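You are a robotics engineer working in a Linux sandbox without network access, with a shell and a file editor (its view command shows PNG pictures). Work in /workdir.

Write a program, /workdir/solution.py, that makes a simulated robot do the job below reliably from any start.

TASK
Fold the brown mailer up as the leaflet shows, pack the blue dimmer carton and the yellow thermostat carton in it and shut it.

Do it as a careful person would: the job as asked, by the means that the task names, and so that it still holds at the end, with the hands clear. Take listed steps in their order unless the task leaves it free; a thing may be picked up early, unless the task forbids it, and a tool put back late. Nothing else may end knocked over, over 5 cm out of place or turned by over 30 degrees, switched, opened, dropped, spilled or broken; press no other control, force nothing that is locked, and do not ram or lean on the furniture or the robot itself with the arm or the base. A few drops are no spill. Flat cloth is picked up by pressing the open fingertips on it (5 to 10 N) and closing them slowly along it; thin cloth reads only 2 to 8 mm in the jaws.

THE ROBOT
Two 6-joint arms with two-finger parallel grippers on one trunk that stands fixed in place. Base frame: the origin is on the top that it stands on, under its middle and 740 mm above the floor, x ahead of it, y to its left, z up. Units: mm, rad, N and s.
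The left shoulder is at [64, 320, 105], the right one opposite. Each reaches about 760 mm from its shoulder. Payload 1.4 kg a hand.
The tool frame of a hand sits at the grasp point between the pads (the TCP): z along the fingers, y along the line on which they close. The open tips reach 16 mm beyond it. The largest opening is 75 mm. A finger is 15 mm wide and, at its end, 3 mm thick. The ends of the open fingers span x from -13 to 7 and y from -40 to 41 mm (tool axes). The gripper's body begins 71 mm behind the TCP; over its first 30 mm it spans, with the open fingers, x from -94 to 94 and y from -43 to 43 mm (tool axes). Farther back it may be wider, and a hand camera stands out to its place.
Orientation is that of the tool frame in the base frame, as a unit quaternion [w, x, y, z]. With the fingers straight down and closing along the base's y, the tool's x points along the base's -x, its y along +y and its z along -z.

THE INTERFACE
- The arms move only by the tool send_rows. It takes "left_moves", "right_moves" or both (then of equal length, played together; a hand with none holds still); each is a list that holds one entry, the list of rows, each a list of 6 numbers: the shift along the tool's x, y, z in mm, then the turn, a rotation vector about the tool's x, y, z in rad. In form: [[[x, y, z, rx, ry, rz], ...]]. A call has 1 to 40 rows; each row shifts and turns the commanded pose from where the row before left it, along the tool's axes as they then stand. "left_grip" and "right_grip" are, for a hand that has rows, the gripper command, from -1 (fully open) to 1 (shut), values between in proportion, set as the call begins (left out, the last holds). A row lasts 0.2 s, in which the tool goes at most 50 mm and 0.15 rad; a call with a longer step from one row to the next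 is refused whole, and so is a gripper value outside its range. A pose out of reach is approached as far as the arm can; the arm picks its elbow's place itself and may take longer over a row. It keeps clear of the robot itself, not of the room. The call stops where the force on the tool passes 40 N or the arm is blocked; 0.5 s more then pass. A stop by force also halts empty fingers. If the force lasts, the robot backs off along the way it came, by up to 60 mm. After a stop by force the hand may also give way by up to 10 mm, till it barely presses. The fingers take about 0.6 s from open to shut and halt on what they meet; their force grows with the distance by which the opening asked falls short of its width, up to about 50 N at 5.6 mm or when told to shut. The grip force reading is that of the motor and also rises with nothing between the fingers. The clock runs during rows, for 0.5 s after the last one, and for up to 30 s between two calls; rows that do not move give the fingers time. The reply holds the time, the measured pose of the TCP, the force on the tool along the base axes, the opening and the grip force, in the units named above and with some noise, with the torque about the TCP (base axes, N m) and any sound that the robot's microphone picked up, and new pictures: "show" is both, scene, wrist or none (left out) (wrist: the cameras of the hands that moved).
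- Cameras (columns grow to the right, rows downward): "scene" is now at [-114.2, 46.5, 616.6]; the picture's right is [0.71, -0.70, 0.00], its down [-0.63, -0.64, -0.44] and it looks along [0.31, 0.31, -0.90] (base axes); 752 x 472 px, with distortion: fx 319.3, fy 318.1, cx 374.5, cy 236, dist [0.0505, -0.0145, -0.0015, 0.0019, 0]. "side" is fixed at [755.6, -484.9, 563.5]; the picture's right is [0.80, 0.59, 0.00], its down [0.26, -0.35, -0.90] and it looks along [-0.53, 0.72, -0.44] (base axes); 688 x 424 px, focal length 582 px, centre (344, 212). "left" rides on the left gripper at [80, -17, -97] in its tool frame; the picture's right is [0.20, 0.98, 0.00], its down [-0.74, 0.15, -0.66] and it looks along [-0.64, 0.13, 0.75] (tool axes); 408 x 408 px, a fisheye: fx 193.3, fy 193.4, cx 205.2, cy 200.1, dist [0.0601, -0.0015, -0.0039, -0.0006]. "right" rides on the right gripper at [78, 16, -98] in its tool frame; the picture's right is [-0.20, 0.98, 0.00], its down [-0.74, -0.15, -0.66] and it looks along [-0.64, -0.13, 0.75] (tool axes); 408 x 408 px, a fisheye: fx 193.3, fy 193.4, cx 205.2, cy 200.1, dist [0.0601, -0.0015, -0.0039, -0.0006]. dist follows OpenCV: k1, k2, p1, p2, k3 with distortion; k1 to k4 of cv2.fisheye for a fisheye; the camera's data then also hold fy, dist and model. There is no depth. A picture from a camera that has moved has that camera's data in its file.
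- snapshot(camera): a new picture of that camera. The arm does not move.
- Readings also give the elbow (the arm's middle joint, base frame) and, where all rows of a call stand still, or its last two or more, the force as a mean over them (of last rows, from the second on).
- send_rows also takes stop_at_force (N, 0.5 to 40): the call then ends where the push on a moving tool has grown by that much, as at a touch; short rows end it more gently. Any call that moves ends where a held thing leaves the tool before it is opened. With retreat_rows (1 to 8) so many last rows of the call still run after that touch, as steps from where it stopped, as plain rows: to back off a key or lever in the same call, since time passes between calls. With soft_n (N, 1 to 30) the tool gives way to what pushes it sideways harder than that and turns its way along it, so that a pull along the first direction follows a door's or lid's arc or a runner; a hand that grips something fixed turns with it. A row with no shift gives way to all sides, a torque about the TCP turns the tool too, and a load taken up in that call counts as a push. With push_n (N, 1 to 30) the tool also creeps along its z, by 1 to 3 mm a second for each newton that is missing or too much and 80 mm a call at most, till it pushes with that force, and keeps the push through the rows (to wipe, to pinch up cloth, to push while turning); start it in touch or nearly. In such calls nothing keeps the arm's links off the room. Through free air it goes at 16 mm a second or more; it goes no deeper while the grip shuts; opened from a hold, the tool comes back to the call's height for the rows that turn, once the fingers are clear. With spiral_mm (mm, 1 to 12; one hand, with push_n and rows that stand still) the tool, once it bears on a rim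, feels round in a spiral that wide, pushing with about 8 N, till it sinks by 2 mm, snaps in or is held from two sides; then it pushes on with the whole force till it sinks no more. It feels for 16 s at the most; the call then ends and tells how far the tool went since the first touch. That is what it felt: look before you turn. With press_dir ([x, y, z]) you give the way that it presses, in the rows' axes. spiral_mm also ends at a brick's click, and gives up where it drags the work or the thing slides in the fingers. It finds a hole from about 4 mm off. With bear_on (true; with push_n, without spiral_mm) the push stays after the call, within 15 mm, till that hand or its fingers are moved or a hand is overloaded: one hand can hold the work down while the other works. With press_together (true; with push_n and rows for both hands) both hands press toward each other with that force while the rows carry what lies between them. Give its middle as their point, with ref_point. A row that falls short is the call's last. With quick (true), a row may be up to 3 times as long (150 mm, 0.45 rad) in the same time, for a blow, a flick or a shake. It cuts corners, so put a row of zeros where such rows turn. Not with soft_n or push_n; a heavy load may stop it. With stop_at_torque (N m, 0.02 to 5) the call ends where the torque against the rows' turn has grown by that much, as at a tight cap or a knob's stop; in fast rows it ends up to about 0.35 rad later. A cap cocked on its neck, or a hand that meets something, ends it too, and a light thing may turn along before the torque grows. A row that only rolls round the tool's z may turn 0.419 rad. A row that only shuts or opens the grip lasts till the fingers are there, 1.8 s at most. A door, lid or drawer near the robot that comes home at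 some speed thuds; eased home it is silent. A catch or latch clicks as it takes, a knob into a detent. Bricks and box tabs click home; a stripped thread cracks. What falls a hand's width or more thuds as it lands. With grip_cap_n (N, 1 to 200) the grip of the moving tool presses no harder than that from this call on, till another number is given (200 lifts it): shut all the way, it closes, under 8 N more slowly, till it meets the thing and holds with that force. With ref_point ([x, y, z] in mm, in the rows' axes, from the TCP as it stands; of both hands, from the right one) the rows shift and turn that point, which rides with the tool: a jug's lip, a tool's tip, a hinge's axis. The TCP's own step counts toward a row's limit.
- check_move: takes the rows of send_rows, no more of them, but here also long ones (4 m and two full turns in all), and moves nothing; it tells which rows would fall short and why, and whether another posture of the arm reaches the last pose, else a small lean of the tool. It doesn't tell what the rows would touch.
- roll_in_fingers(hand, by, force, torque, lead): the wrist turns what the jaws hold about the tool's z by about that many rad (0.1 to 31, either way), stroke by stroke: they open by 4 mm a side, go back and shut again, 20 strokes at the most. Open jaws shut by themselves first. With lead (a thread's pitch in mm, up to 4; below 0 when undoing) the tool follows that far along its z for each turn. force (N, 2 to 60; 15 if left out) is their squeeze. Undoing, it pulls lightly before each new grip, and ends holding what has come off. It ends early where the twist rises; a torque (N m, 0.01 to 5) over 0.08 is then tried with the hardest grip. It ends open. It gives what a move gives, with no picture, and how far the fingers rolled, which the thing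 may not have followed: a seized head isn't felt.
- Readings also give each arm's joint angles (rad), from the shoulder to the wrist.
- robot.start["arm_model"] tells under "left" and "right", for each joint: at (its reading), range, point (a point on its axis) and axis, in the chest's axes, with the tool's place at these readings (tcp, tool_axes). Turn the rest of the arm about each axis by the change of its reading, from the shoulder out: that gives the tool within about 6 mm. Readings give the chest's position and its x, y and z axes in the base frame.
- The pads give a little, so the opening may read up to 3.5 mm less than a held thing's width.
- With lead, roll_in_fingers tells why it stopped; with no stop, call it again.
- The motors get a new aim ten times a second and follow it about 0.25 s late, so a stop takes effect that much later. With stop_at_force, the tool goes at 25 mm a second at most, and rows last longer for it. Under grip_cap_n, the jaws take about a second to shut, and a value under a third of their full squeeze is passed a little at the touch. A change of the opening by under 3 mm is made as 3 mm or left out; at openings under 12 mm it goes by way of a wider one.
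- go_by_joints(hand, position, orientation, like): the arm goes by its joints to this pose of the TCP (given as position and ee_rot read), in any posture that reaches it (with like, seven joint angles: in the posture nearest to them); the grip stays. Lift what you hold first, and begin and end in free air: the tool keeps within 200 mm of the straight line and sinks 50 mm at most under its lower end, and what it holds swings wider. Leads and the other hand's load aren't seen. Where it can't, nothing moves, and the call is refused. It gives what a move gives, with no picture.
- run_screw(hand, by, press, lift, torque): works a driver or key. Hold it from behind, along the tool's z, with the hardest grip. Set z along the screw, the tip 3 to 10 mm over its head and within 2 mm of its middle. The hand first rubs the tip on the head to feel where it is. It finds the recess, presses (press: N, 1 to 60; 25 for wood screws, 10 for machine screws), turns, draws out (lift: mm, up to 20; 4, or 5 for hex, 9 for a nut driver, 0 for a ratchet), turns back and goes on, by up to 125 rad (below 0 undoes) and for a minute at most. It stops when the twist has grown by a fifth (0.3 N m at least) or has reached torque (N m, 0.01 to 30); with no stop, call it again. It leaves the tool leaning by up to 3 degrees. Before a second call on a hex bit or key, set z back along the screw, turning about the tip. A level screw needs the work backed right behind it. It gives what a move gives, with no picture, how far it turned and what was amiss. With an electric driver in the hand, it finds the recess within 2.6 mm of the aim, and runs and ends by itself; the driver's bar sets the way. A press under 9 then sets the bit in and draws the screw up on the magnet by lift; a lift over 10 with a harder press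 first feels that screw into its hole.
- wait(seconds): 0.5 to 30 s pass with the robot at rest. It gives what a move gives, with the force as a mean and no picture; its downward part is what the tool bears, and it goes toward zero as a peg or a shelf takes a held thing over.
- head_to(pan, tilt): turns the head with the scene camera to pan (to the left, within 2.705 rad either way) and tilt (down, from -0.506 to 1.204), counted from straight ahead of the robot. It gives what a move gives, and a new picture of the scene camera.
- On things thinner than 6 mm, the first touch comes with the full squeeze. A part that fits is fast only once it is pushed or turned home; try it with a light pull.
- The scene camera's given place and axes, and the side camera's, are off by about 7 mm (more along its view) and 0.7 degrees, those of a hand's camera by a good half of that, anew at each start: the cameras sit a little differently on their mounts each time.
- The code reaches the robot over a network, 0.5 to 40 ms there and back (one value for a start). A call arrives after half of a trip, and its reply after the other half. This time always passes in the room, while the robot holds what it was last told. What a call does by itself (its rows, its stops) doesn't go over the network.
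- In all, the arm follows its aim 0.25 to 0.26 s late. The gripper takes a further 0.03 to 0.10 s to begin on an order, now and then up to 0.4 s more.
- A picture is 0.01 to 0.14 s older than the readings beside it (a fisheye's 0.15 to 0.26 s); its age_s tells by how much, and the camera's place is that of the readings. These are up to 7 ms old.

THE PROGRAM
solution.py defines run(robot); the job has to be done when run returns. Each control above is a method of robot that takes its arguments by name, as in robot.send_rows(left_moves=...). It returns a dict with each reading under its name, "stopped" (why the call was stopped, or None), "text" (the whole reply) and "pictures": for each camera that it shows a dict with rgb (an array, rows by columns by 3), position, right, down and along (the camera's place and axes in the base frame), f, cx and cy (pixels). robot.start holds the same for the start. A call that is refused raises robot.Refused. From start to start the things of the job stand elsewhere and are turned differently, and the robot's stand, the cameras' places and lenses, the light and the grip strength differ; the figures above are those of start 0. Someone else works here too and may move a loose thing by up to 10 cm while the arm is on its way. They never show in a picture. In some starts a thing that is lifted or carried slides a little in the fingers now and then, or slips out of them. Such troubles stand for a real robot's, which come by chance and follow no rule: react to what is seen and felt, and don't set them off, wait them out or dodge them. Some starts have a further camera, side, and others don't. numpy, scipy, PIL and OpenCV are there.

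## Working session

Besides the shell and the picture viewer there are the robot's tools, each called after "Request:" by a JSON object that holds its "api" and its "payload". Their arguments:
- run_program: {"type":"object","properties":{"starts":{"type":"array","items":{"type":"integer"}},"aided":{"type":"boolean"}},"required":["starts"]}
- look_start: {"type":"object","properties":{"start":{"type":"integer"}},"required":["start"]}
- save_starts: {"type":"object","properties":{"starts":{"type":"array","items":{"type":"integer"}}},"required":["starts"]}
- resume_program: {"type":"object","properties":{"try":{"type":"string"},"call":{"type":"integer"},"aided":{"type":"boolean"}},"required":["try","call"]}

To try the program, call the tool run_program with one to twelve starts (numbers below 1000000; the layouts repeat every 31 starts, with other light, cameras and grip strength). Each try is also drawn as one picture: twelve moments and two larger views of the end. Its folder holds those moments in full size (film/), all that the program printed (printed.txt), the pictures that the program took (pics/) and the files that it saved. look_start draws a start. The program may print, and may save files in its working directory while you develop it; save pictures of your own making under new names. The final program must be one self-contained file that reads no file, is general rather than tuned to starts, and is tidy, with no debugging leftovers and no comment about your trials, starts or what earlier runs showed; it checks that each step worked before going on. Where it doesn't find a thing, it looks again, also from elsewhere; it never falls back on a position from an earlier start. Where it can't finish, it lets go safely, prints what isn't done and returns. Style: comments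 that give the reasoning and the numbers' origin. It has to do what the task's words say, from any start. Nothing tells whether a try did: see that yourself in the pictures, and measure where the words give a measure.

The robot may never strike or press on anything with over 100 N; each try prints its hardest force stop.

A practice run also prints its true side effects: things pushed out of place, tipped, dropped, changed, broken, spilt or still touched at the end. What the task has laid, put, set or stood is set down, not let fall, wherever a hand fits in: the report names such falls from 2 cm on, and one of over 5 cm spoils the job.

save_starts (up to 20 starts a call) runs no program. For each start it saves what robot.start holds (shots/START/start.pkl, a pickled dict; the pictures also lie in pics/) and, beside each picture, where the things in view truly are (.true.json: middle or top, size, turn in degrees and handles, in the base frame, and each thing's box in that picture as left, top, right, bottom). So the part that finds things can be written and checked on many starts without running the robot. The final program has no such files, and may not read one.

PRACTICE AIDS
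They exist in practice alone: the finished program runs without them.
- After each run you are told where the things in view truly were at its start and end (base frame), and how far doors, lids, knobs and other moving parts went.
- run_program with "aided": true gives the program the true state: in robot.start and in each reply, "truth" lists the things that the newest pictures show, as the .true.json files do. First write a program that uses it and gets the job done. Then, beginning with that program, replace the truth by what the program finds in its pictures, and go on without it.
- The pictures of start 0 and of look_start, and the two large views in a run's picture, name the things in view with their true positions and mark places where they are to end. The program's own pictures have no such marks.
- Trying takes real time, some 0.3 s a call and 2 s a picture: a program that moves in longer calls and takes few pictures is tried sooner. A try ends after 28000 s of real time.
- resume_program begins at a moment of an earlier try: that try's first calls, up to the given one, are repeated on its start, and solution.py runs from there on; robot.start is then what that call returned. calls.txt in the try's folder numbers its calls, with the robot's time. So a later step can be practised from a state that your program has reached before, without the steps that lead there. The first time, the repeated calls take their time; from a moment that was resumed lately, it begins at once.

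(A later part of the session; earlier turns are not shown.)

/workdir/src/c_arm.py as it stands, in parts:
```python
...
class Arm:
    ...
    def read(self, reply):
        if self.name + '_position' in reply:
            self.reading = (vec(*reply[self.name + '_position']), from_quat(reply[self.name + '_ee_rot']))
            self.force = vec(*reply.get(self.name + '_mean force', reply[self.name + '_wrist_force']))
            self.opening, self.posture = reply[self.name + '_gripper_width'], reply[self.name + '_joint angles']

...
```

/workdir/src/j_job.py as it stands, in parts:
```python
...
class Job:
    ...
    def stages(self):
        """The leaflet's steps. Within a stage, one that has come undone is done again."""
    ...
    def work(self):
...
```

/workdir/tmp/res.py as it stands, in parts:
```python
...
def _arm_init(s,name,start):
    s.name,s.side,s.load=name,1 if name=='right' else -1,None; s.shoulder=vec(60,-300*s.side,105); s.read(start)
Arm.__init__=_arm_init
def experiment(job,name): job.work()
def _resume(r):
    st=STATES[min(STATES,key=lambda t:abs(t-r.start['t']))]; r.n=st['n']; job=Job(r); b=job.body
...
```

Request:
{"api": "resume_program", "payload": {"try": "091_start42", "call": 205, "aided": true}}

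```text
start 42: the program ran to its end; ended at 473 s after 0 calls; force stops 0; side effects: none; picture: runs/092_start42/film.png
truly, at the start (base frame, mm): brown mailer middle [239.0, 215.0, 2.0], turned 95.0 degrees; blue dimmer carton middle [122.0, 601.0, 19.0], turned 165.0 degrees; brown mailer inside top [235.0, 215.0, 3.0], turned 95.0 degrees; yellow thermostat carton middle [98.0, 514.0, 17.0], turned 165.0 degrees; brown mailer right front ear middle [318.0, 338.0, 2.0], turned to -0.0 degrees (shut 90.0, open 0.0); brown mailer front wall middle [329.0, 223.0, 2.0], turned to 0.0 degrees (shut 90.0, open 0.0); brown mailer right outer wall middle [228.0, 340.0, 2.0], turned to -0.0 degrees (shut 90.0, open 0.0); brown mailer right wall top middle [225.0, 374.0, 2.0], turned to 0.0 degrees (shut 90.0, open 0.0); brown mailer left front ear middle [338.0, 107.0, 2.0], turned to -0.0 degrees (shut 90.0, open 0.0); brown mailer right inner wall middle [222.0, 408.0, 2.0], turned to 0.0 degrees (shut 90.0, open 0.0); brown mailer left outer wall middle [249.0, 90.0, 2.0], turned to -0.0 degrees (shut 90.0, open 0.0); brown mailer right back ear middle [140.0, 323.0, 2.0], turned to 0.0 degrees (shut 90.0, open 0.0); brown mailer back wall middle [148.0, 207.0, 2.0], turned to -0.0 degrees (shut 90.0, open 0.0); brown mailer left wall top middle [252.0, 56.0, 2.0], turned to 0.0 degrees (shut 90.0, open 0.0); brown mailer left inner wall middle [255.0, 22.0, 2.0], turned to 0.0 degrees (shut 90.0, open 0.0); brown mailer left back ear middle [160.0, 92.0, 2.0], turned to 0.0 degrees (shut 90.0, open 0.0)
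truly, at the end (base frame, mm): brown mailer middle [281.0, -18.0, 2.0], turned -90.0 degrees; blue dimmer carton middle [122.0, 601.0, 19.0], turned 165.0 degrees; brown mailer inside top [285.0, -18.0, 3.0], turned -90.0 degrees; yellow thermostat carton middle [98.0, 514.0, 17.0], turned 165.0 degrees; brown mailer right inner wall middle [282.0, -212.0, 2.0], turned to 0.0 degrees (shut 90.0, open 0.0); order board middle [110.0, 559.0, 4.0], turned 165.0 degrees; brown mailer right wall top middle [281.0, -178.0, 2.0], turned to -0.0 degrees (shut 90.0, open 0.0); brown mailer left inner wall middle [280.0, 176.0, 2.0], turned to 0.0 degrees (shut 90.0, open 0.0); brown mailer right outer wall middle [281.0, -143.0, 2.0], turned to 0.2 degrees (shut 90.0, open 0.0); brown mailer left wall top middle [280.0, 142.0, 2.0], turned to 0.4 degrees (shut 90.0, open 0.0); brown mailer right front ear middle [241.0, -108.0, 37.0], turned to 88.8 degrees (shut 90.0, open 0.0); brown mailer right lid wing middle [382.0, -123.0, 115.0], turned to 0.1 degrees (shut 90.0, open 0.0); brown mailer right back ear middle [326.0, -112.0, 39.0], turned to 80.8 degrees (shut 90.0, open 0.0); brown mailer left outer wall middle [280.0, 107.0, 2.0], turned to 0.0 degrees (shut 90.0, open 0.0); brown mailer left front ear middle [240.0, 75.0, 37.0], turned to 83.4 degrees (shut 90.0, open 0.0); brown mailer left lid wing middle [381.0, 88.0, 115.0], turned to -0.7 degrees (shut 90.0, open 0.0)
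truly, parts that move: brown mailer right front ear turns from 90 (shut) to 0 (open) degrees: -0 at the start, -70.5 to 158.6 on the way, 88.8 at the end; brown mailer front wall turns from 90 (shut) to 0 (open) degrees: 0 at the start, -0.1 to 159.5 on the way, 76.7 at the end; brown mailer right outer wall turns from 90 (shut) to 0 (open) degrees: -0 at the start, -1.7 to 1 on the way, 0.2 at the end; brown mailer right wall top turns from 90 (shut) to 0 (open) degrees: 0 at the start, -0.1 to 0 on the way, -0 at the end; brown mailer left front ear turns from 90 (shut) to 0 (open) degrees: -0 at the start, -72.9 to 149.2 on the way, 83.4 at the end; brown mailer right inner wall turns from 90 (shut) to 0 (open) degrees: 0 at the start, 0 to 0 on the way, 0 at the end; brown mailer left outer wall turns from 90 (shut) to 0 (open) degrees: -0 at the start, -0.2 to 2.3 on the way, 0 at the end; brown mailer right back ear turns from 90 (shut) to 0 (open) degrees: 0 at the start, -73 to 142.8 on the way, 80.8 at the end
```

```bash
cd /workdir; cat runs/092_start42/out.txt | cut -c1-300; cat b.sh
```

```text
wall 04:31:26
   plan press the front wall home: here inf -> [285. -15. 196.] 0.30 cpu1
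EXC play:1016 < send:1001 < travel:996 < reach:1359 < carry:1542 < perform:2225 < carry:2173 < place:2190 < work:2319 < experiment:2442 < _resume:2449 AttributeError("'Arm' object has no attribute 'astray'")
calls 205 t 472.8 cpu 0 04:31:26
#!/bin/bash
# b.sh [extra python line] : dev build of the whole job
cd /workdir; cat src/*.py dev/harness.py dev/full.py > solution.py
for a in "$@"; do if [ -f "$a" ]; then cat "$a" >> solution.py; else echo "$a" >> solution.py; fi; done; python3 -m py_compile solution.py
```

```bash
cd /workdir; python3 - <<'E'
s=open('dev/mkres.py').read()
s=s.replace("s.name,s.side,s.load=name,1 if name=='right' else -1,None;","s.name,s.side,s.load,s.astray=name,1 if name=='right' else -1,None,False;")
s=s.replace("def experiment(job,name): job.work()","""def experiment(job,name):
    S=list(job.stages()); k=next(i for i,st in enumerate(S) if any(s.name==name for s in st)); job.stages=lambda:iter(S[k:]); job.work()""")
open('dev/mkres.py','w').write(s)
E
python3 dev/mkres.py 091_start42:205 && ./b.sh tmp/res.py
```

```text
(no output)
```

Request:
{"api": "resume_program", "payload": {"try": "091_start42", "call": 205, "aided": true}}

```text
start 42: the program ran to its end; ended at 1351 s after 360 calls; force stops 1, the hardest at 40 N; side effects: none; picture: runs/093_start42/film.png
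truly, at the start (base frame, mm): brown mailer middle [239.0, 215.0, 2.0], turned 95.0 degrees; blue dimmer carton middle [122.0, 601.0, 19.0], turned 165.0 degrees; brown mailer inside top [235.0, 215.0, 3.0], turned 95.0 degrees; yellow thermostat carton middle [98.0, 514.0, 17.0], turned 165.0 degrees; brown mailer right front ear middle [318.0, 338.0, 2.0], turned to -0.0 degrees (shut 90.0, open 0.0); brown mailer front wall middle [329.0, 223.0, 2.0], turned to 0.0 degrees (shut 90.0, open 0.0); brown mailer right outer wall middle [228.0, 340.0, 2.0], turned to -0.0 degrees (shut 90.0, open 0.0); brown mailer right wall top middle [225.0, 374.0, 2.0], turned to 0.0 degrees (shut 90.0, open 0.0); brown mailer left front ear middle [338.0, 107.0, 2.0], turned to -0.0 degrees (shut 90.0, open 0.0); brown mailer right inner wall middle [222.0, 408.0, 2.0], turned to 0.0 degrees (shut 90.0, open 0.0); brown mailer left outer wall middle [249.0, 90.0, 2.0], turned to -0.0 degrees (shut 90.0, open 0.0); brown mailer right back ear middle [140.0, 323.0, 2.0], turned to 0.0 degrees (shut 90.0, open 0.0); brown mailer back wall middle [148.0, 207.0, 2.0], turned to -0.0 degrees (shut 90.0, open 0.0); brown mailer left wall top middle [252.0, 56.0, 2.0], turned to 0.0 degrees (shut 90.0, open 0.0); brown mailer left inner wall middle [255.0, 22.0, 2.0], turned to 0.0 degrees (shut 90.0, open 0.0); brown mailer left back ear middle [160.0, 92.0, 2.0], turned to 0.0 degrees (shut 90.0, open 0.0)
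truly, at the end (base frame, mm): brown mailer middle [258.0, 17.0, 2.0], turned -90.0 degrees; brown mailer inside top [262.0, 17.0, 3.0], turned -90.0 degrees; yellow thermostat carton middle [251.0, 54.0, 12.0], turned 1.0 degrees; order board middle [110.0, 559.0, 4.0], turned 165.0 degrees; brown mailer left wall top middle [258.0, 107.0, 65.0], turned to 90.9 degrees (shut 90.0, open 0.0); brown mailer left outer wall middle [258.0, 110.0, 33.0], turned to 89.6 degrees (shut 90.0, open 0.0); brown mailer left front ear middle [225.0, 107.0, 32.0], turned to 89.5 degrees (shut 90.0, open 0.0); brown mailer left inner wall middle [258.0, 103.0, 33.0], turned to 88.5 degrees (shut 90.0, open 0.0); brown mailer left back ear middle [290.0, 107.0, 31.0], turned to 89.5 degrees (shut 90.0, open 0.0); brown mailer left lid wing middle [259.0, 94.0, 39.0], turned to 100.9 degrees (shut 90.0, open 0.0); brown mailer right wall top middle [259.0, -74.0, 65.0], turned to 81.4 degrees (shut 90.0, open 0.0); brown mailer right outer wall middle [259.0, -77.0, 33.0], turned to 89.6 degrees (shut 90.0, open 0.0); brown mailer right front ear middle [226.0, -74.0, 32.0], turned to 89.5 degrees (shut 90.0, open 0.0); brown mailer right inner wall middle [259.0, -70.0, 35.0], turned to 97.9 degrees (shut 90.0, open 0.0); brown mailer right back ear middle [291.0, -73.0, 31.0], turned to 89.5 degrees (shut 90.0, open 0.0); brown mailer right lid wing middle [259.0, -60.0, 39.0], turned to 103.0 degrees (shut 90.0, open 0.0)
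truly, parts that move: brown mailer right front ear turns from 90 (shut) to 0 (open) degrees: -0 at the start, -0 to 90 on the way, 89.5 at the end; brown mailer front wall turns from 90 (shut) to 0 (open) degrees: 0 at the start, 0 to 92.3 on the way, 89.4 at the end; brown mailer right outer wall turns from 90 (shut) to 0 (open) degrees: -0 at the start, -0.1 to 90.4 on the way, 89.6 at the end; brown mailer right wall top turns from 90 (shut) to 0 (open) degrees: 0 at the start, -1.9 to 124.4 on the way, 81.4 at the end; brown mailer left front ear turns from 90 (shut) to 0 (open) degrees: -0 at the start, -0 to 101 on the way, 89.5 at the end; brown mailer right inner wall turns from 90 (shut) to 0 (open) degrees: 0 at the start, 0 to 111.6 on the way, 97.9 at the end; brown mailer left outer wall turns from 90 (shut) to 0 (open) degrees: -0 at the start, -0.1 to 92.6 on the way, 89.6 at the end; brown mailer right back ear turns from 90 (shut) to 0 (open) degrees: 0 at the start, 0 to 90 on the way, 89.5 at the end
```

```bash
cd /workdir; cut -c1-190 runs/093_start42/out.txt | grep -v "^   [0-9]* t[0-9]* seen\|^survey\|plan.*here [0-9.]* cpu"
```

```text
wall 04:32:47
== 205 t473 crease the right side wall #1
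236 t543 seen [281. -15.] -90 d0.000 s1.00 e[-0.1  1.2] -0.8 f74 b74 fe+92 be+85(81) o+28 t+90(71) i+88(11) fe-97(83) be-80
== 236 t543 crease the left side wall #1
  !! call 258 crease the left side wall: stopped in row 18 (left hand): the force on the tool passed its limit at 40 N (the readings are from after the stop); the commanded pose is now the m
## stopped in row 18 (left hand): the force on the tool passed its limit at 40 N (the readings are from after the stop); the commanded pose is now the measured one
269 t612 seen [ 273. -170.] -89 d0.019 s1.00 e[ -2.9 -14.8] -0.5 f76 b29(76) l36(-0) t20(-1) fe+83(88) be+104(80) o+42(18) t+29(56) i+29(8) w+31(0) fe-66(83) be-68 o-33 t-16 i-16 w-7
== 269 t612 crease the left side wall #2
## the fingers do not get in along the side wall
291 t660 seen [ 274. -161.] -88 d0.001 s1.00 e[-1.  -0.9] -0.4 f74 b55(74) l23(-0) fe+102(88) be+90(76) o+23 t+35(56) i+33(8) w+15(0) fe-50(83) be-81 o-40 t-12 i-10 w-6
== 291 t660 fold the left ears in #1
## the left hand cannot reach [183. -29.  35.]
305 t699 seen [ 274. -164.] -88 d0.000 s1.00 e[-1.4  1.3] -0.1 f74 b67(74) l9(-0) fe+95(88) be+85(76) o+21 t+36(56) i+32(8) fe-81 be-81 o-35 t-8 i-6
   plan crease the left side wall: here 1.63 -> [280.   0. -90.] 0.34 cpu28
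314 t727 seen [276.  -1.] -91 d0.000 s1.00 e[-1.2  0.8] -1.0 f73 b72 fe+91 be+79 o+22 t+33(56) i+32(8) fe-77(83) be-81 o-35 t-9(-2) i-6(15)
== 314 t727 crease the left side wall #3
333 t781 seen [276.  -2.] -91 d0.000 s1.00 e[-1.1  0.5] -0.9 f73 b74 fe+91 be+78 o+22 t+34(56) i+31(8) fe-75(83) be-81 o-24 t-93(71) i-92(14)
== 333 t781 right the long walls #1
347 t823 seen [276.  -2.] -91 d0.000 s1.00 e[-0.7  0.5] -0.8 f90 b87 fe+92(88) be+79 o+22 t+38(56) i+28(8) fe-70(82) be-80 o-15 t-45(70) i-42(14)
   plan roll the right side wall over: here 0.55 -> [295.   0. -90.] 0.30 cpu48
356 t846 seen [292.   1.] -91 d0.000 s1.00 e[0.  0.9] -0.5 f88 b86 fe+91 be+80(76) o+22 t+36(56) i+29(8) fe-72(82) be-81 o-14 t-48(70) i-40(14)
== 356 t846 roll the right side wall over #1
  !! call 373 roll the right side wall over: stopped in row 3 (right hand): the held thing left the tool; the commanded pose is now the measured one
  !! call 381 roll the right side wall over: stopped in row 3 (right hand): the held thing left the tool; the commanded pose is now the measured one
  ~~ call 392 roll the right side wall over: heard: click, click
398 t928 seen [297.  16.] -91 d0.000 s1.00 e[0.4 0.5] -0.7 f89 b90 fe-67(84) be-80 o-10 t-47(68) i-42(14) L[1]
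== 398 t928 roll the left side wall over #1
  ~~ call 420 roll the left side wall over: heard: click, click
430 t994 seen [298.  16.] -91 d0.000 s1.00 e[-0.3 -0.1] -0.0 f88 b89 L[-1, 1]
   plan pack the blue dimmer carton: here 1.35 -> [250.   0. -90.] 0.41 cpu63
439 t1015 seen [249.  -1.] -90 d0.000 s1.00 e[0.4 0.6] 0.1 f88 b89 L[-1, 1]
== 439 t1015 pack the blue dimmer carton #1
   carton blue [102.8 606.5] 73 foot8 w50.0 vs head [-17.7   7.9   5.9] [-19.2   5.5]
459 t1064 seen [250.  -3.] -90 d0.004 s0.97 e[1.1 0.9] 0.0 f88 b89 L[-1, 1]
== 459 t1064 pack the yellow thermostat carton #1
   carton yellow [ 83.4 517.5] 73 foot8 w42.0 vs head [-13.7   3.9  -1.2] [-14.6   3.5]
479 t1109 seen [250.  -2.] -90 d0.003 s0.92 e[0.5 0.8] -0.1 f88 b89 L[-1, 1]
== 479 t1109 fold the wings and the tuck #1
518 t1211 seen [256.   0.] -90 d0.007 s0.88 e[0.9 0.4] -0.9 f89 b89 t56 w+106 w-122 L[-1, 1]
== 518 t1211 lower the lid #1
525 t1239 seen [256.  12.] -90 d0.009 s0.82 e[2.8 0.3] -0.8 f89 b89 l36 t58 w+103 w-122(101) L[-1, 1]
== 525 t1239 tuck the lid in #1
541 t1280 seen [258.  13.] -90 d0.000 s1.00 e[1.9 0.2] 0.3 f89 b93 l59 t105 w+90(103) w-122(101) L[-1, 1]
== 541 t1280 tuck the lid in #2
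557 t1323 seen [261.  18.] -90 d0.000 s1.00 e[2.6 0.5] 0.1 f88 b93 l64 t117 w+88(103) w-122(101) L[-1, 1]
== 557 t1323 press the lid shut #1
565 t1351 seen [260.  17.] -90 d0.000 s1.00 e[2.4 0.2] 0.0 f87 b93 l97 t93 w+88(103) w-120(101) L[-1, 1]
calls 565 t 1351.2 cpu 95 05:00:49
```

View /workdir/runs/093_start42/film.png

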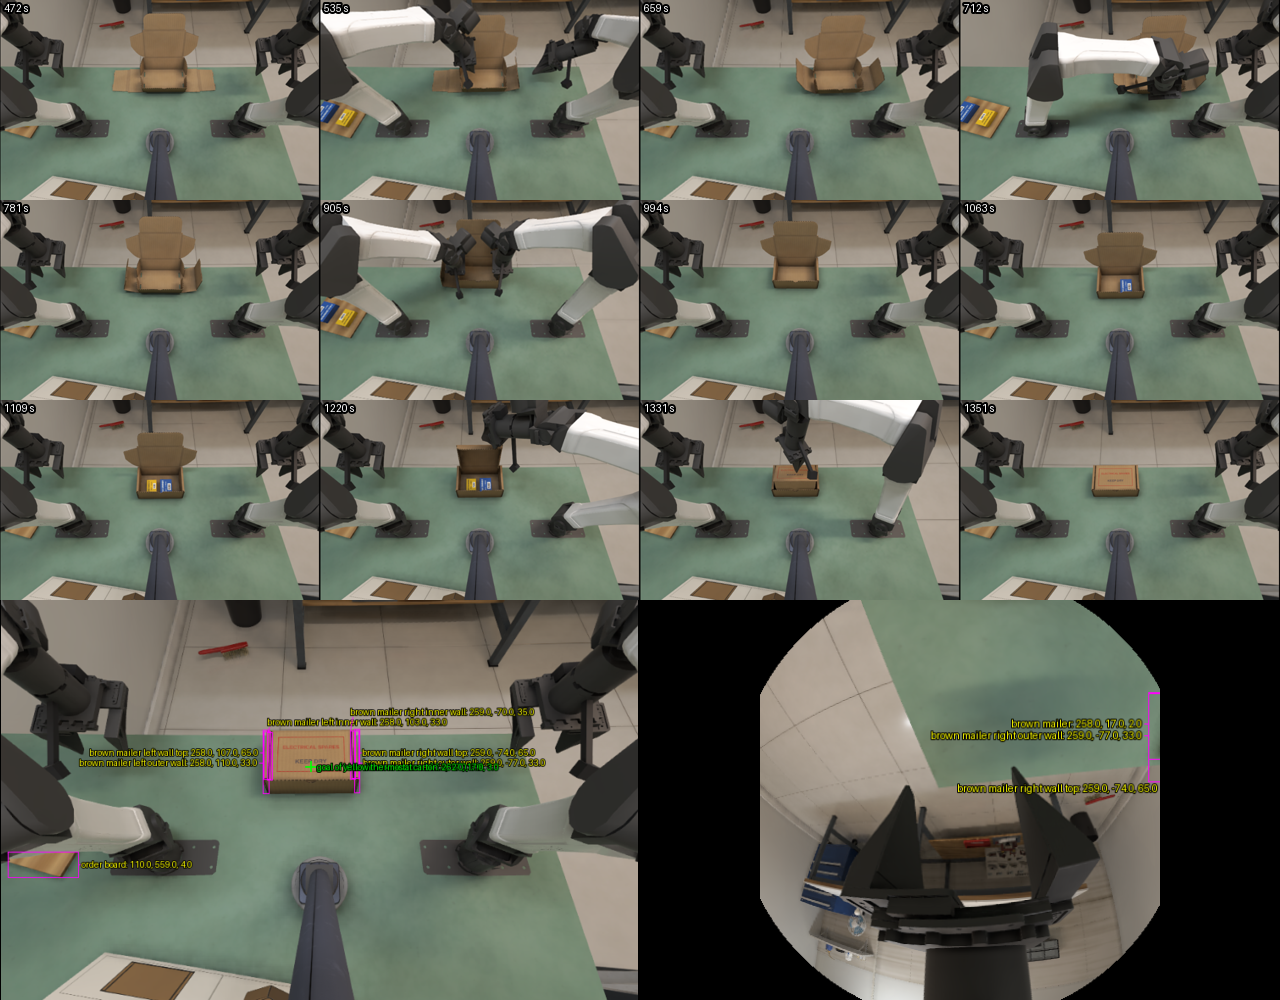

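```bash
cd /workdir; python3 tmp/lg.py 093_start42 214 232 | cut -c1-170 | grep -v "^[0-9]* t[0-9]* [a-z]* *|  *$"; echo; python3 tmp/lg.py 093_start42 240 262 | cut -c1-170 | grep -v "^[0-9]* t[0-9]* [a-z]* *|  *$"; echo;  python3 tmp/lg.py 093_start42 315 330 | cut -c1-170 | grep -v "^[0-9]* t[0-9]* [a-z]* *|  *$"
```

```text
214 t493  | l -30,-11,2 e54,38,46 F-2,0,19 w0 | r 204,-13,50 e39,-5,-0 F9,1,4 w0 | M=281,-16,-90 riw=39 rwt=11 rfe=89 rbe=81 lfe=83 llw=-1 fw=77 bw=70 lbe=78  
215 t495  | r 246,-11,30 e1,1,4 F0,-1,2 w0 | M=280,-16,-90 riw=16 rwt=0  
216 t497  | r 218,-13,91 e-1,0,1 F-2,-2,-3 w0 |   
217 t499  | r 217,-11,42 e-1,2,4 F0,0,1 w72 |   
218 t500  | r 193,-12,31 e1,1,1 F3,1,1 w50 | riw=17 rwt=2 row=1  
219 t501  | r 173,-12,39 e2,1,-1 F2,1,-1 w50 | riw=21 rwt=4 row=6  
220 t503  | r 182,-13,24 e-3,1,4 F-4,1,1 w2 g51 | M=281,-17,-90 riw=25 rwt=5 row=7  
221 t507  | r 136,-12,84 e5,0,-7 F0,-2,-7 w2 g51 | M=280,-18,-90 riw=9 rwt=-1 row=61  
222 t508  | l -31,-12,2 e56,38,46 F0,0,17 w0 | r 169,-11,57 e-3,2,0 F-2,6,-0 w2 g52 | M=281,-19,-90 rwt=-2 row=35  
223 t510  | r 149,-14,76 e-1,0,-1 F1,0,-2 w60 | riw=13 rwt=0 row=33  
224 t511  | r 124,-13,56 e1,0,3 F1,0,1 w60 | riw=14 row=35  
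225 t513  | r 140,-13,37 e-3,1,6 F-2,-1,2 w3 g51 | riw=4 rwt=1 row=39  
226 t518  | r 156,-13,14 e9,-1,17 F4,0,7 w2 g51 | riw=8 rwt=100 row=8  
227 t520  | r 152,-13,30 e4,0,2 F-2,5,2 w2 g51 | M=280,-19,-90 riw=4 rwt=60 row=23  
228 t521  | r 134,-13,52 e-1,-1,1 F-1,2,-2 w35 | riw=9 rwt=55 row=29  
229 t523  | r 151,-11,115 e-2,1,1 F-1,0,-0 w35 | row=27  
230 t524  | r 193,-12,58 e0,1,4 F2,0,2 w0 |   
231 t531  | l -30,-11,1 e54,37,46 F-2,0,19 w0 | r 150,-15,22 e18,4,-2 F11,-2,6 w0 | M=281,-15,-89 riw=11 rwt=124 row=12 rbe=85 bw=74  
232 t533  | r 200,-17,70 e-1,0,2 F-1,-1,-1 w0 | rwt=71 row=26 rbe=81  

240 t557  | l -243,-10,46 e-2,2,-0 F0,0,0 w0 | r 29,-8,16 e0,1,4 F1,0,1 w0 | M=280,-10,-90 riw=13 rwt=71 row=27 rfe=89 rbe=81 lfe=83 llw=-1 fw=77 bw=74 lbe=78 tf=-1  
241 t561  | r 35,-11,3 e-52,42,46 F0,1,18 w0 |   
242 t562  | l -232,-10,10 e0,2,1 F1,0,2 w0 |   
243 t564  | l -232,-10,-2 e0,2,7 F-1,1,8 w0 |   
244 t567  | l -223,-10,1 e-49,-8,-6 F-11,2,4 w0 |   
245 t568  | l -206,-11,45 e-48,-8,-6 F-9,1,4 w0 | liw=30 lwt=13  
246 t569  | l -163,-11,64 e-17,-9,4 F-3,-1,5 w0 | M=280,-11,-90 liw=84 lwt=7  
247 t572  | l -242,-12,28 e-1,0,2 F1,2,2 w0 | liw=40 lwt=1 low=1  
248 t574  | l -213,-11,90 e0,1,-0 F4,-3,-2 w0 | M=280,-10,-90  
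249 t575  | l -212,-12,40 e0,-1,1 F1,-6,-0 w72 |   
250 t576  | l -188,-12,29 e-1,0,-1 F-5,6,-1 w50 |   
251 t578  | l -166,-12,39 e0,0,-0 F-1,2,0 w50 | lwt=2  
252 t579  | l -182,-14,20 e-1,1,-1 F2,-1,1 w2 g51 | M=280,-11,-91 liw=35 row=26 lwt=0 low=3  
253 t584  | l -136,-14,85 e-9,0,-7 F-3,-3,-3 w2 g51 | liw=14 lwt=-2 low=59  
254 t585  | l -171,-14,55 e-1,1,-1 F4,-1,-1 w2 g51 | liw=13 lwt=-3 low=32  
255 t586  | l -150,-16,76 e-2,-2,-2 F-1,0,-3 w60 | liw=28 lwt=-1 low=28  
256 t588  | l -128,-12,51 e-6,2,-2 F-3,0,2 w60 | liw=36 low=29  
257 t589  | l -139,-12,36 e3,2,5 F3,0,2 w3 g51 | liw=4 lwt=2 low=38  
258 t593  | l -92,-11,62 e55,-4,65 F2,-3,36 w3 g51 | r 23,-2,10 e-62,46,52 F0,1,16 w0 | M=276,-13,-90 liw=1 lwt=6 low=92 lfe=99 lbe=98  stopped in row 18 (left hand): the
259 t594 go_b | l -90,-12,63 e1,-1,1 F-4,-4,-2 w3 g51 | r 27,-5,8 e3,-1,-1 F2,-1,1 w0 | M=277,-12,-90 lwt=5 low=93 lfe=101 lbe=99  
260 t595  | liw=2  
261 t597  | l -139,-15,62 e0,0,0 F2,1,0 w23 | M=280,-60,-90 liw=22 lwt=2 rfe=88 low=56 lfe=84 lbe=79  
262 t598  | l -136,-18,124 e-2,0,-2 F-2,0,-1 w23 | M=278,-62,-89 liw=25 lwt=1 low=47 lfe=83  

315 t735  | l -204,-9,126 e-3,0,2 F0,0,0 w66 | M=277,-2,-90 riw=8 rwt=56 liw=15 row=20 lwt=-2 rfe=88 rbe=76 low=36 lfe=83 llw=-1 fw=75 bw=74 lbe=78 tf=-1  
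316 t739  | r 33,-13,91 e-1,-1,2 F1,1,0 w0 |   
318 t742  | r 23,-12,14 e-1,0,2 F1,0,5 w0 |   
319 t746  | r 29,-12,3 e-54,41,47 F-1,1,19 w0 |   
320 t747  | l -154,-10,80 e-1,1,2 F-1,1,1 w60 |   
321 t749  | l -128,-11,57 e-1,0,3 F-1,0,1 w60 |   
322 t750  | l -143,-11,37 e4,0,6 F3,-1,2 w3 g50 | liw=2 lwt=4  
323 t756  | l -154,-13,7 e-4,-4,9 F-2,1,5 w2 g51 | liw=4 lwt=110 low=0  
324 t758  | l -153,-12,27 e-1,-1,-1 F3,4,2 w2 g51 | lwt=63 low=19  
325 t759  | l -139,-10,51 e-1,1,-0 F2,3,-1 w35 | liw=13 lwt=61  
326 t760  | l -157,-11,114 e0,-1,-1 F0,0,-1 w35 |   
327 t762  | l -198,-10,55 e-2,0,1 F-2,2,1 w0 |   
328 t769  | l -152,-12,16 e-19,2,-8 F-10,0,4 w0 | liw=11 lwt=123 low=7 bw=75  
329 t771  | l -201,-12,67 e1,-2,-1 F1,-1,-0 w0 | liw=14 lwt=71 low=23 lbe=79  
330 t773  | r 33,-14,87 e-1,-2,-2 F1,-1,-2 w0 |   
```

```bash
cd /workdir; python3 tmp/lg.py 093_start42 232 240 | cut -c1-170 | grep -v "^[0-9]* t[0-9]* [a-z]* *|  *$"; echo; python3 tmp/lg.py 093_start42 261 269 | cut -c1-170 | grep -v "^[0-9]* t[0-9]* [a-z]* *|  *$"; echo;  python3 tmp/lg.py 093_start42 357 428 | cut -c1-170 | grep -v "^[0-9]* t[0-9]* [a-z]* *|  *$"
```

```text
232 t533  | l -30,-11,1 e54,37,46 F-2,0,19 w0 | r 200,-17,70 e-1,0,2 F-1,-1,-1 w0 | M=281,-15,-89 riw=11 rwt=71 row=26 rfe=89 rbe=81 lfe=83 llw=-1 fw=77 bw=74 lbe=78  
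233 t535  | l -36,-10,84 e-1,0,-5 F0,-2,-2 w0 | M=281,-16,-89  
234 t539  | tf=-1  
237 t550  | l -249,-7,46 e-2,2,-0 F0,1,3 w0 |   
238 t554  | r 39,-10,91 e-1,-1,2 F1,-1,1 w0 | M=280,-10,-90 riw=13 row=27  
240 t557  | r 29,-8,16 e0,1,4 F1,0,1 w0 |   

261 t597  | l -139,-15,62 e0,0,0 F2,1,0 w23 | r -21,-8,8 e3,-1,-1 F1,0,0 w0 | M=280,-60,-90 riw=13 rwt=71 liw=22 row=26 lwt=2 rfe=88 rbe=81 low=56 lfe=84 llw=-1 fw=77 bw=
262 t598  | l -136,-18,124 e-2,0,-2 F-2,0,-1 w23 | M=278,-62,-89 liw=25 lwt=1 low=47 lfe=83  
263 t599 go_b | r -25,-5,9 e1,-1,-0 F1,-1,-1 w0 |   
264 t600  | r -24,-6,8 e-1,0,0 F1,-1,-1 w0 |   
265 t602  | r -29,-5,10 e-4,1,2 F0,-1,-0 w20 | M=279,-63,-89 lbe=78  
266 t604  | r -7,-22,66 e0,-1,-2 F0,0,-2 w20 |   
268 t610  | M=276,-155,-89 riw=8 rwt=56 row=18 rbe=80 bw=76  

357 t855  | r 211,-18,35 e2,-1,-0 F0,0,2 w0 | M=292,0,-90 riw=8 rwt=56 liw=14 row=20 lwt=70 rfe=88 rbe=76 low=14 lfe=82 llw=1 fw=89 bw=86 lbe=79 tf=-1  
358 t859  | l -94,7,117 e-3,2,2 F-1,0,0 w20 |   
360 t861  | l -93,6,77 e-2,1,3 F-2,-2,1 w20 |   
361 t862  | l -101,5,71 e-1,0,-1 F2,0,0 w48 |   
362 t863  | l -101,5,52 e-1,0,2 F1,0,1 w48 |   
363 t864  | l -97,5,22 e-1,0,2 F-1,-1,1 w48 | lwt=68  
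364 t866  | l -92,4,20 e-1,-1,0 F-2,-1,-0 w20 |   
365 t869  | l -89,5,10 e3,2,10 F1,-1,7 w3 g7 | M=294,-1,-90 row=19 lfe=89 fw=92 bw=88 lbe=89  
366 t870  | l -89,5,9 e3,2,14 F1,-1,11 w2 g51 | row=18  
367 t872  | r 145,-20,7 e-1,-1,-0 F2,3,-2 w0 |   
368 t877  | l -86,5,11 e2,6,15 F-2,-1,9 w2 g51 | r 101,-22,54 e6,-1,-8 F3,1,-2 w0 | M=297,3,-91 rwt=57 row=83 rfe=89 rbe=89 lfe=92 fw=91 bw=86 lbe=92  
369 t879  | r 172,-19,37 e0,0,-1 F0,5,0 w0 | row=42 rbe=82  
370 t880  | r 161,-19,40 e1,-1,-0 F1,3,0 w40 |   
371 t883  | r 80,-21,63 e6,-1,-4 F3,-3,2 w40 | riw=13 rwt=72 row=90 rfe=90 rbe=90 lbe=91  
372 t885  | r 88,-24,51 e-7,8,12 F1,3,3 w34 | M=297,4,-92 riw=19 rwt=90 row=84 rfe=89 rbe=89 lbe=92  
373 t886  | l -86,6,12 e0,8,16 F0,-1,-1 w2 g51 | r 85,-24,51 e-16,14,22 F0,-1,0 w29 g2 | M=297,5,-91 riw=24 rwt=96 row=88 rfe=90 lfe=91 lbe=91  stopped in row 3 (right ha
374 t887 go_b | l -87,6,12 e0,0,-0 F-1,0,0 w2 g51 | r 85,-24,51 e0,0,-0 F1,1,0 w29 | riw=23 rwt=97  
375 t888 go_b |   
376 t890  | l -86,5,11 e0,7,15 F-3,-2,9 w2 g51 | r 87,-24,47 e-14,14,19 F1,-1,4 w29 | riw=29 rwt=98  
377 t891  | r 84,-25,45 e-9,9,14 F4,-2,4 w29 g2 | riw=34 rbe=90  
378 t893  | r 72,-25,41 e9,-6,-4 F6,-4,-1 w48 | riw=22 rbe=89  
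379 t894  | r 76,-25,33 e8,-4,5 F5,-3,3 w38 | M=298,5,-91 riw=40 row=89 rbe=90 lfe=92 lbe=92  
380 t896  | r 84,-24,14 e-10,4,5 F1,-2,1 w32 | M=298,6,-91 riw=61  
381 t898  | l -86,6,11 e-3,8,16 F-3,-1,9 w2 g51 | r 84,-24,15 e-14,3,14 F3,-2,6 w26 | M=297,8,-91 riw=85 rwt=82 rbe=89  stopped in row 3 (right hand): the held thing left
382 t899 go_b | l -87,5,11 e0,0,0 F1,1,1 w2 g51 | r 83,-25,15 e0,0,-0 F0,1,1 w26 | M=298,7,-91  
383 t900 go_b | rwt=83 lbe=91  
384 t901  | l -85,4,11 e-1,7,15 F-4,-1,10 w2 g51 | r 86,-25,9 e-11,4,7 F4,-4,2 w26 | lbe=92  
385 t902  | r 86,-21,14 e-9,-1,0 F-3,1,-2 w26 | M=298,6,-91 riw=81 rwt=85  
386 t904  | r 91,-21,15 e-4,0,1 F-2,1,1 w8 g51 | M=299,6,-91 riw=112 rwt=68 row=90 rbe=90  
387 t905  | r 91,-21,15 e-4,0,1 F-3,1,0 w9 g8 |   
388 t908  | r 91,-20,7 e-4,1,15 F0,-1,9 w10 g4 | riw=106 rwt=74  
389 t909  | r 96,-25,10 e0,-4,-2 F1,0,-2 w30 | riw=104 rwt=76  
390 t910  | r 96,-24,80 e1,-3,-5 F1,1,-4 w30 | riw=102 rwt=77  
391 t911  | r 96,-22,76 e0,0,-2 F-2,2,2 w0 | rwt=78  
392 t914  | r 96,-24,68 e-21,21,35 F2,-1,17 w0 | riw=99 rwt=80 click, click 
393 t916  | r 95,-22,89 e0,-1,-1 F0,0,-2 w0 |   
394 t918  | l -80,1,12 e-1,1,-2 F2,1,-3 w40 | M=297,16,-90 low=13 lfe=84 lbe=79  
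395 t919  | l -84,1,86 e-2,1,-4 F-3,-3,-4 w40 |   
396 t922  | bw=88  
399 t933  | l -212,-11,37 e-1,1,2 F2,-1,1 w0 |   
400 t937  | r 89,-16,88 e0,-3,-2 F2,-2,-1 w39 |   
402 t939  | r 89,-14,37 e-1,-1,2 F-1,-1,1 w39 |   
403 t941  | r 91,-13,36 e-1,0,1 F-1,0,0 w9 g51 | M=297,18,-90 riw=100 low=14  
404 t942  | r 92,-14,35 e-19,25,26 F-2,1,11 w9 g51 |   
405 t945  | l -147,-13,7 e0,0,-0 F-5,6,-2 w0 | rwt=81 lwt=67 low=17  
406 t949  | l -94,-16,56 e-3,0,-5 F-3,1,-1 w0 | low=90 lfe=90 fw=90 lbe=90  
407 t951  | l -168,-14,37 e1,-1,-0 F2,-2,-0 w0 | low=45 lfe=86 lbe=84  
408 t952  | l -156,-13,41 e0,0,1 F-2,4,0 w40 |   
409 t955  | l -79,-15,61 e-8,0,-5 F-6,1,2 w40 | liw=21 lwt=72 low=90 lfe=90 lbe=90  
410 t957  | l -86,-19,51 e3,9,10 F0,4,3 w34 | M=297,17,-90 liw=29 lwt=86 low=84 lfe=89 lbe=89  
411 t958  | l -85,-20,43 e10,12,13 F0,-1,1 w28 | liw=49 lwt=92 low=88  
412 t960  | l -81,-23,38 e6,5,6 F-2,-2,1 w28 | liw=47 lwt=98 low=89 lfe=90  
413 t962  | l -70,-21,40 e-10,-8,-6 F-2,-1,-0 w48 | liw=34 lwt=91 low=88 lfe=89  
414 t964  | l -73,-20,29 e-10,-6,1 F-4,-3,2 w38 | liw=43 lwt=99 low=90 lfe=90 lbe=90  
415 t966  | l -80,-20,14 e8,2,5 F-1,0,1 w31 | liw=60  
416 t967  | l -79,-20,14 e11,3,11 F-4,-3,6 w28 g14 | liw=62 lwt=98  
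417 t967  | l -81,-19,15 e9,-5,1 F3,-1,-0 w27 g9 | liw=64 lwt=97 low=89  
418 t970  | l -89,-20,16 e2,-4,2 F1,0,1 w8 g51 | M=298,16,-91 liw=109 lwt=71 low=90  
419 t971  | l -89,-21,16 e2,-5,2 F1,1,1 w9 g9 | lwt=72  
420 t974  | l -89,-19,9 e2,-3,17 F0,-1,14 w9 g9 | liw=99 lwt=81 click, click 
421 t975  | l -91,-19,11 e-1,-3,-1 F-2,-3,-3 w30 | liw=98  
422 t976  | l -91,-19,82 e0,-3,-3 F-3,-3,-4 w30 |   
423 t977  | l -89,-18,80 e2,-2,2 F0,1,2 w0 |   
424 t980  | l -90,-19,68 e20,22,33 F0,-1,19 w0 | liw=89 lwt=91  
425 t982  | l -91,-19,87 e0,-3,-3 F1,1,-0 w0 |   
426 t983  | r 91,-14,33 e2,-2,-2 F2,-1,-2 w30 | riw=98  
427 t985  | r 91,-12,88 e1,0,-2 F0,0,-1 w30 |   
428 t988  | bw=89 l=-1  
```

```bash
cd /workdir; cat src/b2_model.py src/b3_see.py
```

```text
# ------------------------------------------------------------------ the hinged mailer

def mirrored(half):
    return half + [(-x, y) for x, y in half[::-1]]


def panel_table():
    """name: (parent, a point of the crease, direction away from it, outline), all on the flat blank.
    Side panels are named with + or - for their side."""
    ear = [(90, 63), (145, 64.5), (145, 103.5), (119.5, 117.3), (90, 119.5)]
    table = {'floor': (None, (0, 59), (0, -1), mirrored([(93.3, -59), (93.3, 59)])),
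             'front': ('floor', (0, -59), (0, -1), mirrored([(90, -121.3), (90, -59)])),
             'back': ('floor', (0, 59), (0, 1), mirrored([(90, 59), (90, 122)])),
             'lid': ('back', (0, 122), (0, 1), mirrored([(82.2, 122), (82.2, 236.2)])),
             'tuck': ('lid', (0, 236.2), (0, 1), mirrored([(77, 236.2), (77, 270), (74, 281), (66, 289), (55, 291.5)]))}
    for s, side in ((1, '+'), (-1, '-')):
        for name, parent, x, outline in (
                ('front ear', 'front', 90, [(x, -y) for x, y in ear]), ('back ear', 'back', 90, ear),
                ('outer', 'floor', 93.3, [(93.3, -60), (156.3, -60), (156.3, 60), (93.3, 60)]),
                ('top', 'outer' + side, 156.3, [(156.3, -58), (163.1, -56), (163.1, 56), (156.3, 58)]),
                ('inner', 'top' + side, 163.1, [(163.1, -56), (223, -53), (223, 53), (163.1, 56)]),
                ('wing', 'lid', 82.2, [(82.2, 124), (100, 129), (116, 143.5), (128, 160), (135.5, 173), (135.5, 208),
                                       (82.2, 227.3)])):
            table[name + side] = (parent, (s * x, 0), (s, 0), [(s * x, y) for x, y in outline])
    return table


PANELS = panel_table()
MID = 1.5                                # the creases lie in the middle of the card


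def panel_frames(angles):
    """For each panel the turn and shift that take its flat points to mailer axes; angles in degrees."""
    frames = {None: (np.eye(3), np.zeros(3))}
    for name, (parent, point, away, _) in PANELS.items():
        (R, t), point = frames[parent], vec(*point, MID)
        fold = rot(vec(away[1], -away[0], 0) * angles.get(name, 0) * RAD)
        frames[name] = (R @ fold, t + R @ (point - fold @ point))
    return frames


def on_panel(angles, name, x, y, z=MID):
    R, t = panel_frames(angles)[name]
    return R @ vec(x, y, z) + t


def panel_cloud(outline, spacing=14):
    """Points all over a flat panel."""
    corners = np.array(outline, np.float32)
    (x0, y0), (x1, y1) = corners.min(0), corners.max(0)
    grid = [(x, y) for x in np.linspace(x0, x1, int((x1 - x0) / spacing) + 2)
            for y in np.linspace(y0, y1, int((y1 - y0) / spacing) + 2)]
    return np.array([(x, y, MID) for x, y in grid if cv2.pointPolygonTest(corners, (float(x), float(y)), True) > -4])


CLOUDS = {name: panel_cloud(panel[3]) for name, panel in PANELS.items()}


SIGN = {1: '+', -1: '-'}


def side_creases(side):
    return [name + SIGN[side] for name in ('front ear', 'back ear', 'outer', 'top', 'inner')]


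class Mailer:
    """What is known of the mailer: its pose (x, y, yaw), its creases' angles in degrees, and which sides are locked."""

    def __init__(self, pose, angles=None, locked=()):
        self.pose, self.angles, self.locked = np.array(pose, float), dict.fromkeys(PANELS, 0) | (angles or {}), set(locked)

    def copy(self, angles=None):
        return Mailer(self.pose, self.angles | (angles or {}), self.locked)

    def lock(self, side):
        self.locked.add(side)
        self.angles.update(dict.fromkeys(side_creases(side) + ['front', 'back'], 90))

    def cloud(self):
        frames = panel_frames(self.angles)
        return placed(self.pose, np.vstack([points @ frames[name][0].T + frames[name][1] for name, points in CLOUDS.items()]))

    def spreads(self):
        """The creases that are free to move, and by how much (degrees) a fit may turn each at one go."""
        fixed = ['floor'] + [name for side in self.locked for name in side_creases(side)]
        return {name: 1 if self.locked and name in ('front', 'back') else 5 for name in PANELS if name not in fixed}

    def choices(self):
        """For each loose part, all the ways in which it may stand."""
        parts = [] if self.locked else [[{name: a, 'floor': 0} for a in range(0, 110, 6)] for name in ('back', 'front')]
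        if not self.locked and self.angles['back'] < 62:               # the lid may outweigh the floor and tip it up
            parts.append([{'floor': a, 'back': a, 'front': b} for a in range(0, 45, 4) for b in range(0, 61, 10)])
        shutting = len(self.locked) == 2
        parts.append([{'lid': a, 'tuck': b} for a in range(-12, 97 if shutting else 25, 6) for b in range(-15, 125 if shutting else 35, 12)])
        for side, sign in SIGN.items():
            if shutting:
                parts.append([{'wing' + sign: a} for a in range(0, 130, 10)])
            if side not in self.locked:
                parts += [[{ear + sign: a} for a in range(-24, 110, 8)] for ear in ('front ear', 'back ear')]
                parts.append([{'outer' + sign: a, 'top' + sign: b, 'inner' + sign: b} for a in range(0, 91, 10) for b in range(0, 91, 10)])
        return parts

# ------------------------------------------------------------------ seeing the mailer

SLABS = {name: vec(*((x, y, z) for x, y in panel[3] for z in (.4, 2.6))) for name, panel in PANELS.items()}


class Plan:
    """A picture redrawn on a level plane, in square cells. The grid is laid askew, so that no edge of a thing that
    stands square to the robot runs along it."""

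    def __init__(self, view, points, margin, cell, height=0):
        self.eye, self.cell, self.height, self.axes, self.corner = view.t, cell, height, rot_z(.4), np.zeros(2)
        spots = self.cells(points)
        self.corner = spots.min(0) - margin / cell
        u, v = np.meshgrid(*(np.arange(n) for n in np.ptp(spots, axis=0) + 2 * margin / cell))
        self.points = self.place(np.dstack([u, v]))
        self.pixels = view.project(self.points).astype(np.float32)
        self.colour = self.redraw(view.smooth)
        self.seen = self.redraw(np.ones(view.smooth.shape[:2])) > .99
        red, yellow = tints(self.colour)
        self.warmth, lit = red + yellow, self.colour.max(2) > 35
        self.green = lit & (red < -.09) & (yellow > -.05)
        self.blue = lit & (yellow < -.22) & (red < -.17)
        self.yellow = lit & (yellow > .68) & (red < .4)

    def redraw(self, image):
        return cv2.remap(image.astype(np.float32), self.pixels, None, cv2.INTER_LINEAR)

    def grown(self, mask, by):
        disc = cv2.getStructuringElement(cv2.MORPH_ELLIPSE, (2 * int(np.ceil(by / self.cell)) + 1,) * 2)
        return cv2.dilate(np.uint8(mask), disc) > 0

    def filled(self, mask, by):
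        """A mask without its holes and gaps of up to twice `by` mm."""
        return ~self.grown(~self.grown(mask, by), by)

    def cells(self, points):
        """The cells in which points show."""
        rays = np.asarray(points) - self.eye
        return ((self.eye + rays * (self.height - self.eye[2]) / rays[..., 2:]) @ self.axes)[..., :2] / self.cell - self.corner

    def place(self, cells):
        return ((np.asarray(cells) + self.corner) * self.cell) @ self.axes[:, :2].T + self.height * UP

    def covered(self, *clouds):
        """The cells behind convex things, each given by points that span it."""
        mask = np.zeros(self.seen.shape, np.uint8)
        for points in clouds:
            cv2.fillConvexPoly(mask, cv2.convexHull(np.int32(self.cells(points) * 16)), 1, shift=4)
        return mask > 0

    def behind(self, balls):
        rays = self.points[::3, ::3] - self.eye
        rays, mask = rays / np.linalg.norm(rays, axis=2, keepdims=True), np.zeros(rays.shape[:2], bool)
        for ball in balls:
            to = ball[:3] - self.eye
            mask = mask | (rays @ to > np.sqrt(max(to @ to - (ball[3] + 8) ** 2, 0)))
        return cv2.resize(np.uint8(mask), self.seen.shape[::-1], interpolation=cv2.INTER_NEAREST) > 0

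    def draw(self, pose, angles):
        """For each cell the number of the mailer's panel that shows there, or 0."""
        frames, turn = panel_frames(angles), rot_z(pose[2])
        labels, heights = np.zeros(self.seen.shape, np.uint8), np.zeros(self.seen.shape, np.float32)
        foot = self.cells(self.eye * (1, 1, 0))
        for k, (name, slab) in enumerate(SLABS.items()):
            R, t = frames[name]
            corners = (slab @ R.T + t) @ turn.T + (pose[0], pose[1], 0)
            spots = self.cells(corners)
            (x0, y0), (x1, y1) = (np.clip(ends, 0, labels.shape[::-1]).astype(int) for ends in (spots.min(0), spots.max(0) + 2))
            if x1 > x0 and y1 > y0:
                mask = np.zeros((y1 - y0, x1 - x0), np.uint8)
                cv2.fillConvexPoly(mask, cv2.convexHull(np.int32((spots - (x0, y0)) * 16)), 1, shift=4)
                # How far a plane is enlarged on the plan changes linearly from cell to cell, and tells what lies on top.
                normal, scale = turn @ R[:, 2], self.eye[2] / (self.eye[2] - corners[:, 2])
                a, b, c = self.axes.T @ normal / (normal @ (corners.mean(0) - self.eye) + 1e-6) * (self.cell, self.cell, -self.eye[2])
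                near = np.clip(np.float32(a * (np.arange(x0, x1) - foot[0]) + c) + np.float32(b * (np.arange(y0, y1) - foot[1]))[:, None],
                               scale.min(), scale.max())
                on_top = (mask > 0) & (near > heights[y0:y1, x0:x1])
                heights[y0:y1, x0:x1][on_top], labels[y0:y1, x0:x1][on_top] = near[on_top], k + 1
        return labels


BLOCK, CAP, GAIN = 12, .3, 3.5


class Sighting:
    """Fits the hinged mailer to a picture of the head camera: drawn, it has to cover the card and nothing else,
    and each panel has to be of one shade."""

    def __init__(self, view, points, margin, cell, others=()):
        plan = self.plan = Plan(view, points, margin, cell)
        # Card has a warmth of 0.44, the room's floor 0.14 and the top -0.06: an edge lies half way.
        around = np.clip(cv2.erode(plan.warmth, np.ones((9, 9))), -.06, .14)
        self.card = np.clip(((plan.warmth - around) / (.42 - around) - .5) * 2 + .5, 0, 1)
        arms = plan.behind(view.balls) & (self.card < .5) & ~plan.grown(plan.green, 3)
        hidden = arms | plan.filled(plan.blue | plan.yellow, 14) | plan.covered(*others)
        self.weight = np.float32(plan.seen & ~plan.grown(hidden, 4.5))
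        self.shade, self.sure = np.log(plan.colour[..., 0] + 10), (self.weight > 0) & (self.card > .9)
        # Corners are dark, so shades are compared only within small blocks.
        rows, columns = np.indices(self.card.shape) // BLOCK
        self.blocks = (rows * (columns.max() + 1) + columns) * (len(PANELS) + 1)

    def misfit(self, pose, angles):
        """Two pictures: of wrong cover, and of shades that differ from their panel's."""
        labels = self.plan.draw(pose, angles)
        inside = (labels > 0) & self.sure
        panel, shade = self.blocks[inside] + labels[inside], self.shade[inside]
        uneven = np.zeros(labels.shape, np.float32)
        uneven[inside] = np.clip(shade - (np.bincount(panel, shade) / np.maximum(np.bincount(panel), 1))[panel], -CAP, CAP) * GAIN
        return np.dstack([self.weight * ((labels > 0) - self.card), uneven])

    def cost(self, pose, angles):
        """The wrongly drawn area, in square millimetres."""
        return float((self.misfit(pose, angles) ** 2).sum()) * self.plan.cell ** 2

    def shift(self, mailer, turns):
        """Slide and turn the mailer as a whole to where it covers most card."""
        found, votes = [(0, mailer.pose)], self.weight * (2 * self.card - 1)
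        for turn in turns:
            pose = mailer.pose + (0, 0, turn * RAD)
            labels = self.plan.draw(pose, mailer.angles)
            x, y, w, h = cv2.boundingRect(labels)
            _, score, _, spot = cv2.minMaxLoc(cv2.matchTemplate(votes, np.float32(labels[y:y + h, x:x + w] > 0), cv2.TM_CCORR))
            found.append((score, pose + self.plan.place(spot) - self.plan.place((x, y))))
        mailer.pose = max(found, key=lambda pair: pair[0])[1]

    def scan(self, mailer, expected):
        """Try each loose part all over its range. What does not show stays as it is expected to be."""
        for choices in mailer.choices():
            present = {name: mailer.angles[name] for name in choices[0]}
            mailer.angles.update(min([present] + choices, key=lambda choice: self.cost(mailer.pose, mailer.angles | choice) + sum(
                3 * min(abs(angle - expected[name]), 40) for name, angle in choice.items())))

    def refine(self, mailer, spreads, blurs):
        """Gauss-Newton on the pose and on the creases of `spreads`, which tells how far (degrees) each may be off."""
        names = list(spreads)
        start = x = np.r_[mailer.pose, [mailer.angles[name] for name in names]]
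        prior = np.diag(np.r_[40, 40, .3, list(spreads.values())] ** -2.)
        steps = np.r_[1, 1, .008, [.6 if name in ('back', 'lid') else 1.5 for name in names]] * self.plan.cell / 2.25
        for blur in blurs:
            def blurred(x):
                misfit = self.misfit(x[:3], mailer.angles | dict(zip(names, x[3:])))
                return cv2.GaussianBlur(misfit, (0, 0), blur)[::2, ::2].ravel()

            miss = blurred(x)
            J = np.array([blurred(x + step) - blurred(x - step) for step in np.diag(steps * blur)]).T / (2 * steps * blur)
            x = x - np.linalg.solve(J.T @ J + prior, J.T @ miss + prior @ (x - start))
        mailer.pose = x[:3]
        mailer.angles.update(zip(names, x[3:]))

    def doubt(self, mailer):
        """The part of the drawn mailer that lies on no card, or card next to it that it leaves out; and the part that shows."""
        drawn = self.plan.draw(mailer.pose, mailer.angles) > 0
        wrong = self.weight * abs(drawn - self.card) * self.plan.grown(drawn, 25)
        shown = (self.weight * drawn).sum()
        return (~self.plan.grown(wrong < .5, 3)).sum() / (shown + 1), shown / (drawn.sum() + 1)


def see_mailer(view, guesses, others):
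    """The mailer that explains a picture best, beginning from each of the guesses, and its sighting."""
    rough = Sighting(view, np.vstack([guess.cloud() for guess in guesses]), 150, 3.5, others)
    found = []
    for guess in guesses:
        for turns in ((), range(-36, 37, 4)):             # either it has stayed in its place, or it has not
            mailer = guess.copy()
            rough.shift(mailer, turns)
            for _ in range(2):
                rough.scan(mailer, guess.angles)
                rough.refine(mailer, {}, (2, 1.5))
            rough.refine(mailer, mailer.spreads(), (1.5,))
            found.append((rough.cost(mailer.pose, mailer.angles) + 60 * len(found), mailer, guess))
    _, mailer, guess = min(found, key=lambda entry: entry[0])
    fine = Sighting(view, mailer.cloud(), 50, 1.5, others)
    fine.refine(mailer, mailer.spreads(), (3, 2))
    fine.scan(mailer, guess.angles)
    fine.refine(mailer, mailer.spreads(), (2, 1.5, 1.5))
    return mailer, fine


def follow_mailer(view, known, others):
    """The same for a mailer that may have been moved, but not folded. It stays put unless elsewhere fits much better."""
    rough = Sighting(view, known.cloud(), 150, 3.5, others)
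    stayed, moved = known.copy(), known.copy()
    rough.shift(moved, range(-36, 37, 4))
    for mailer in (stayed, moved):
        rough.refine(mailer, {}, (2, 1.5))
    mailer = moved if rough.cost(moved.pose, moved.angles) < rough.cost(stayed.pose, stayed.angles) - 600 else stayed
    fine = Sighting(view, mailer.cloud(), 50, 2, others)
    fine.refine(mailer, {}, (3, 2, 1.5))
    return mailer, fine
```

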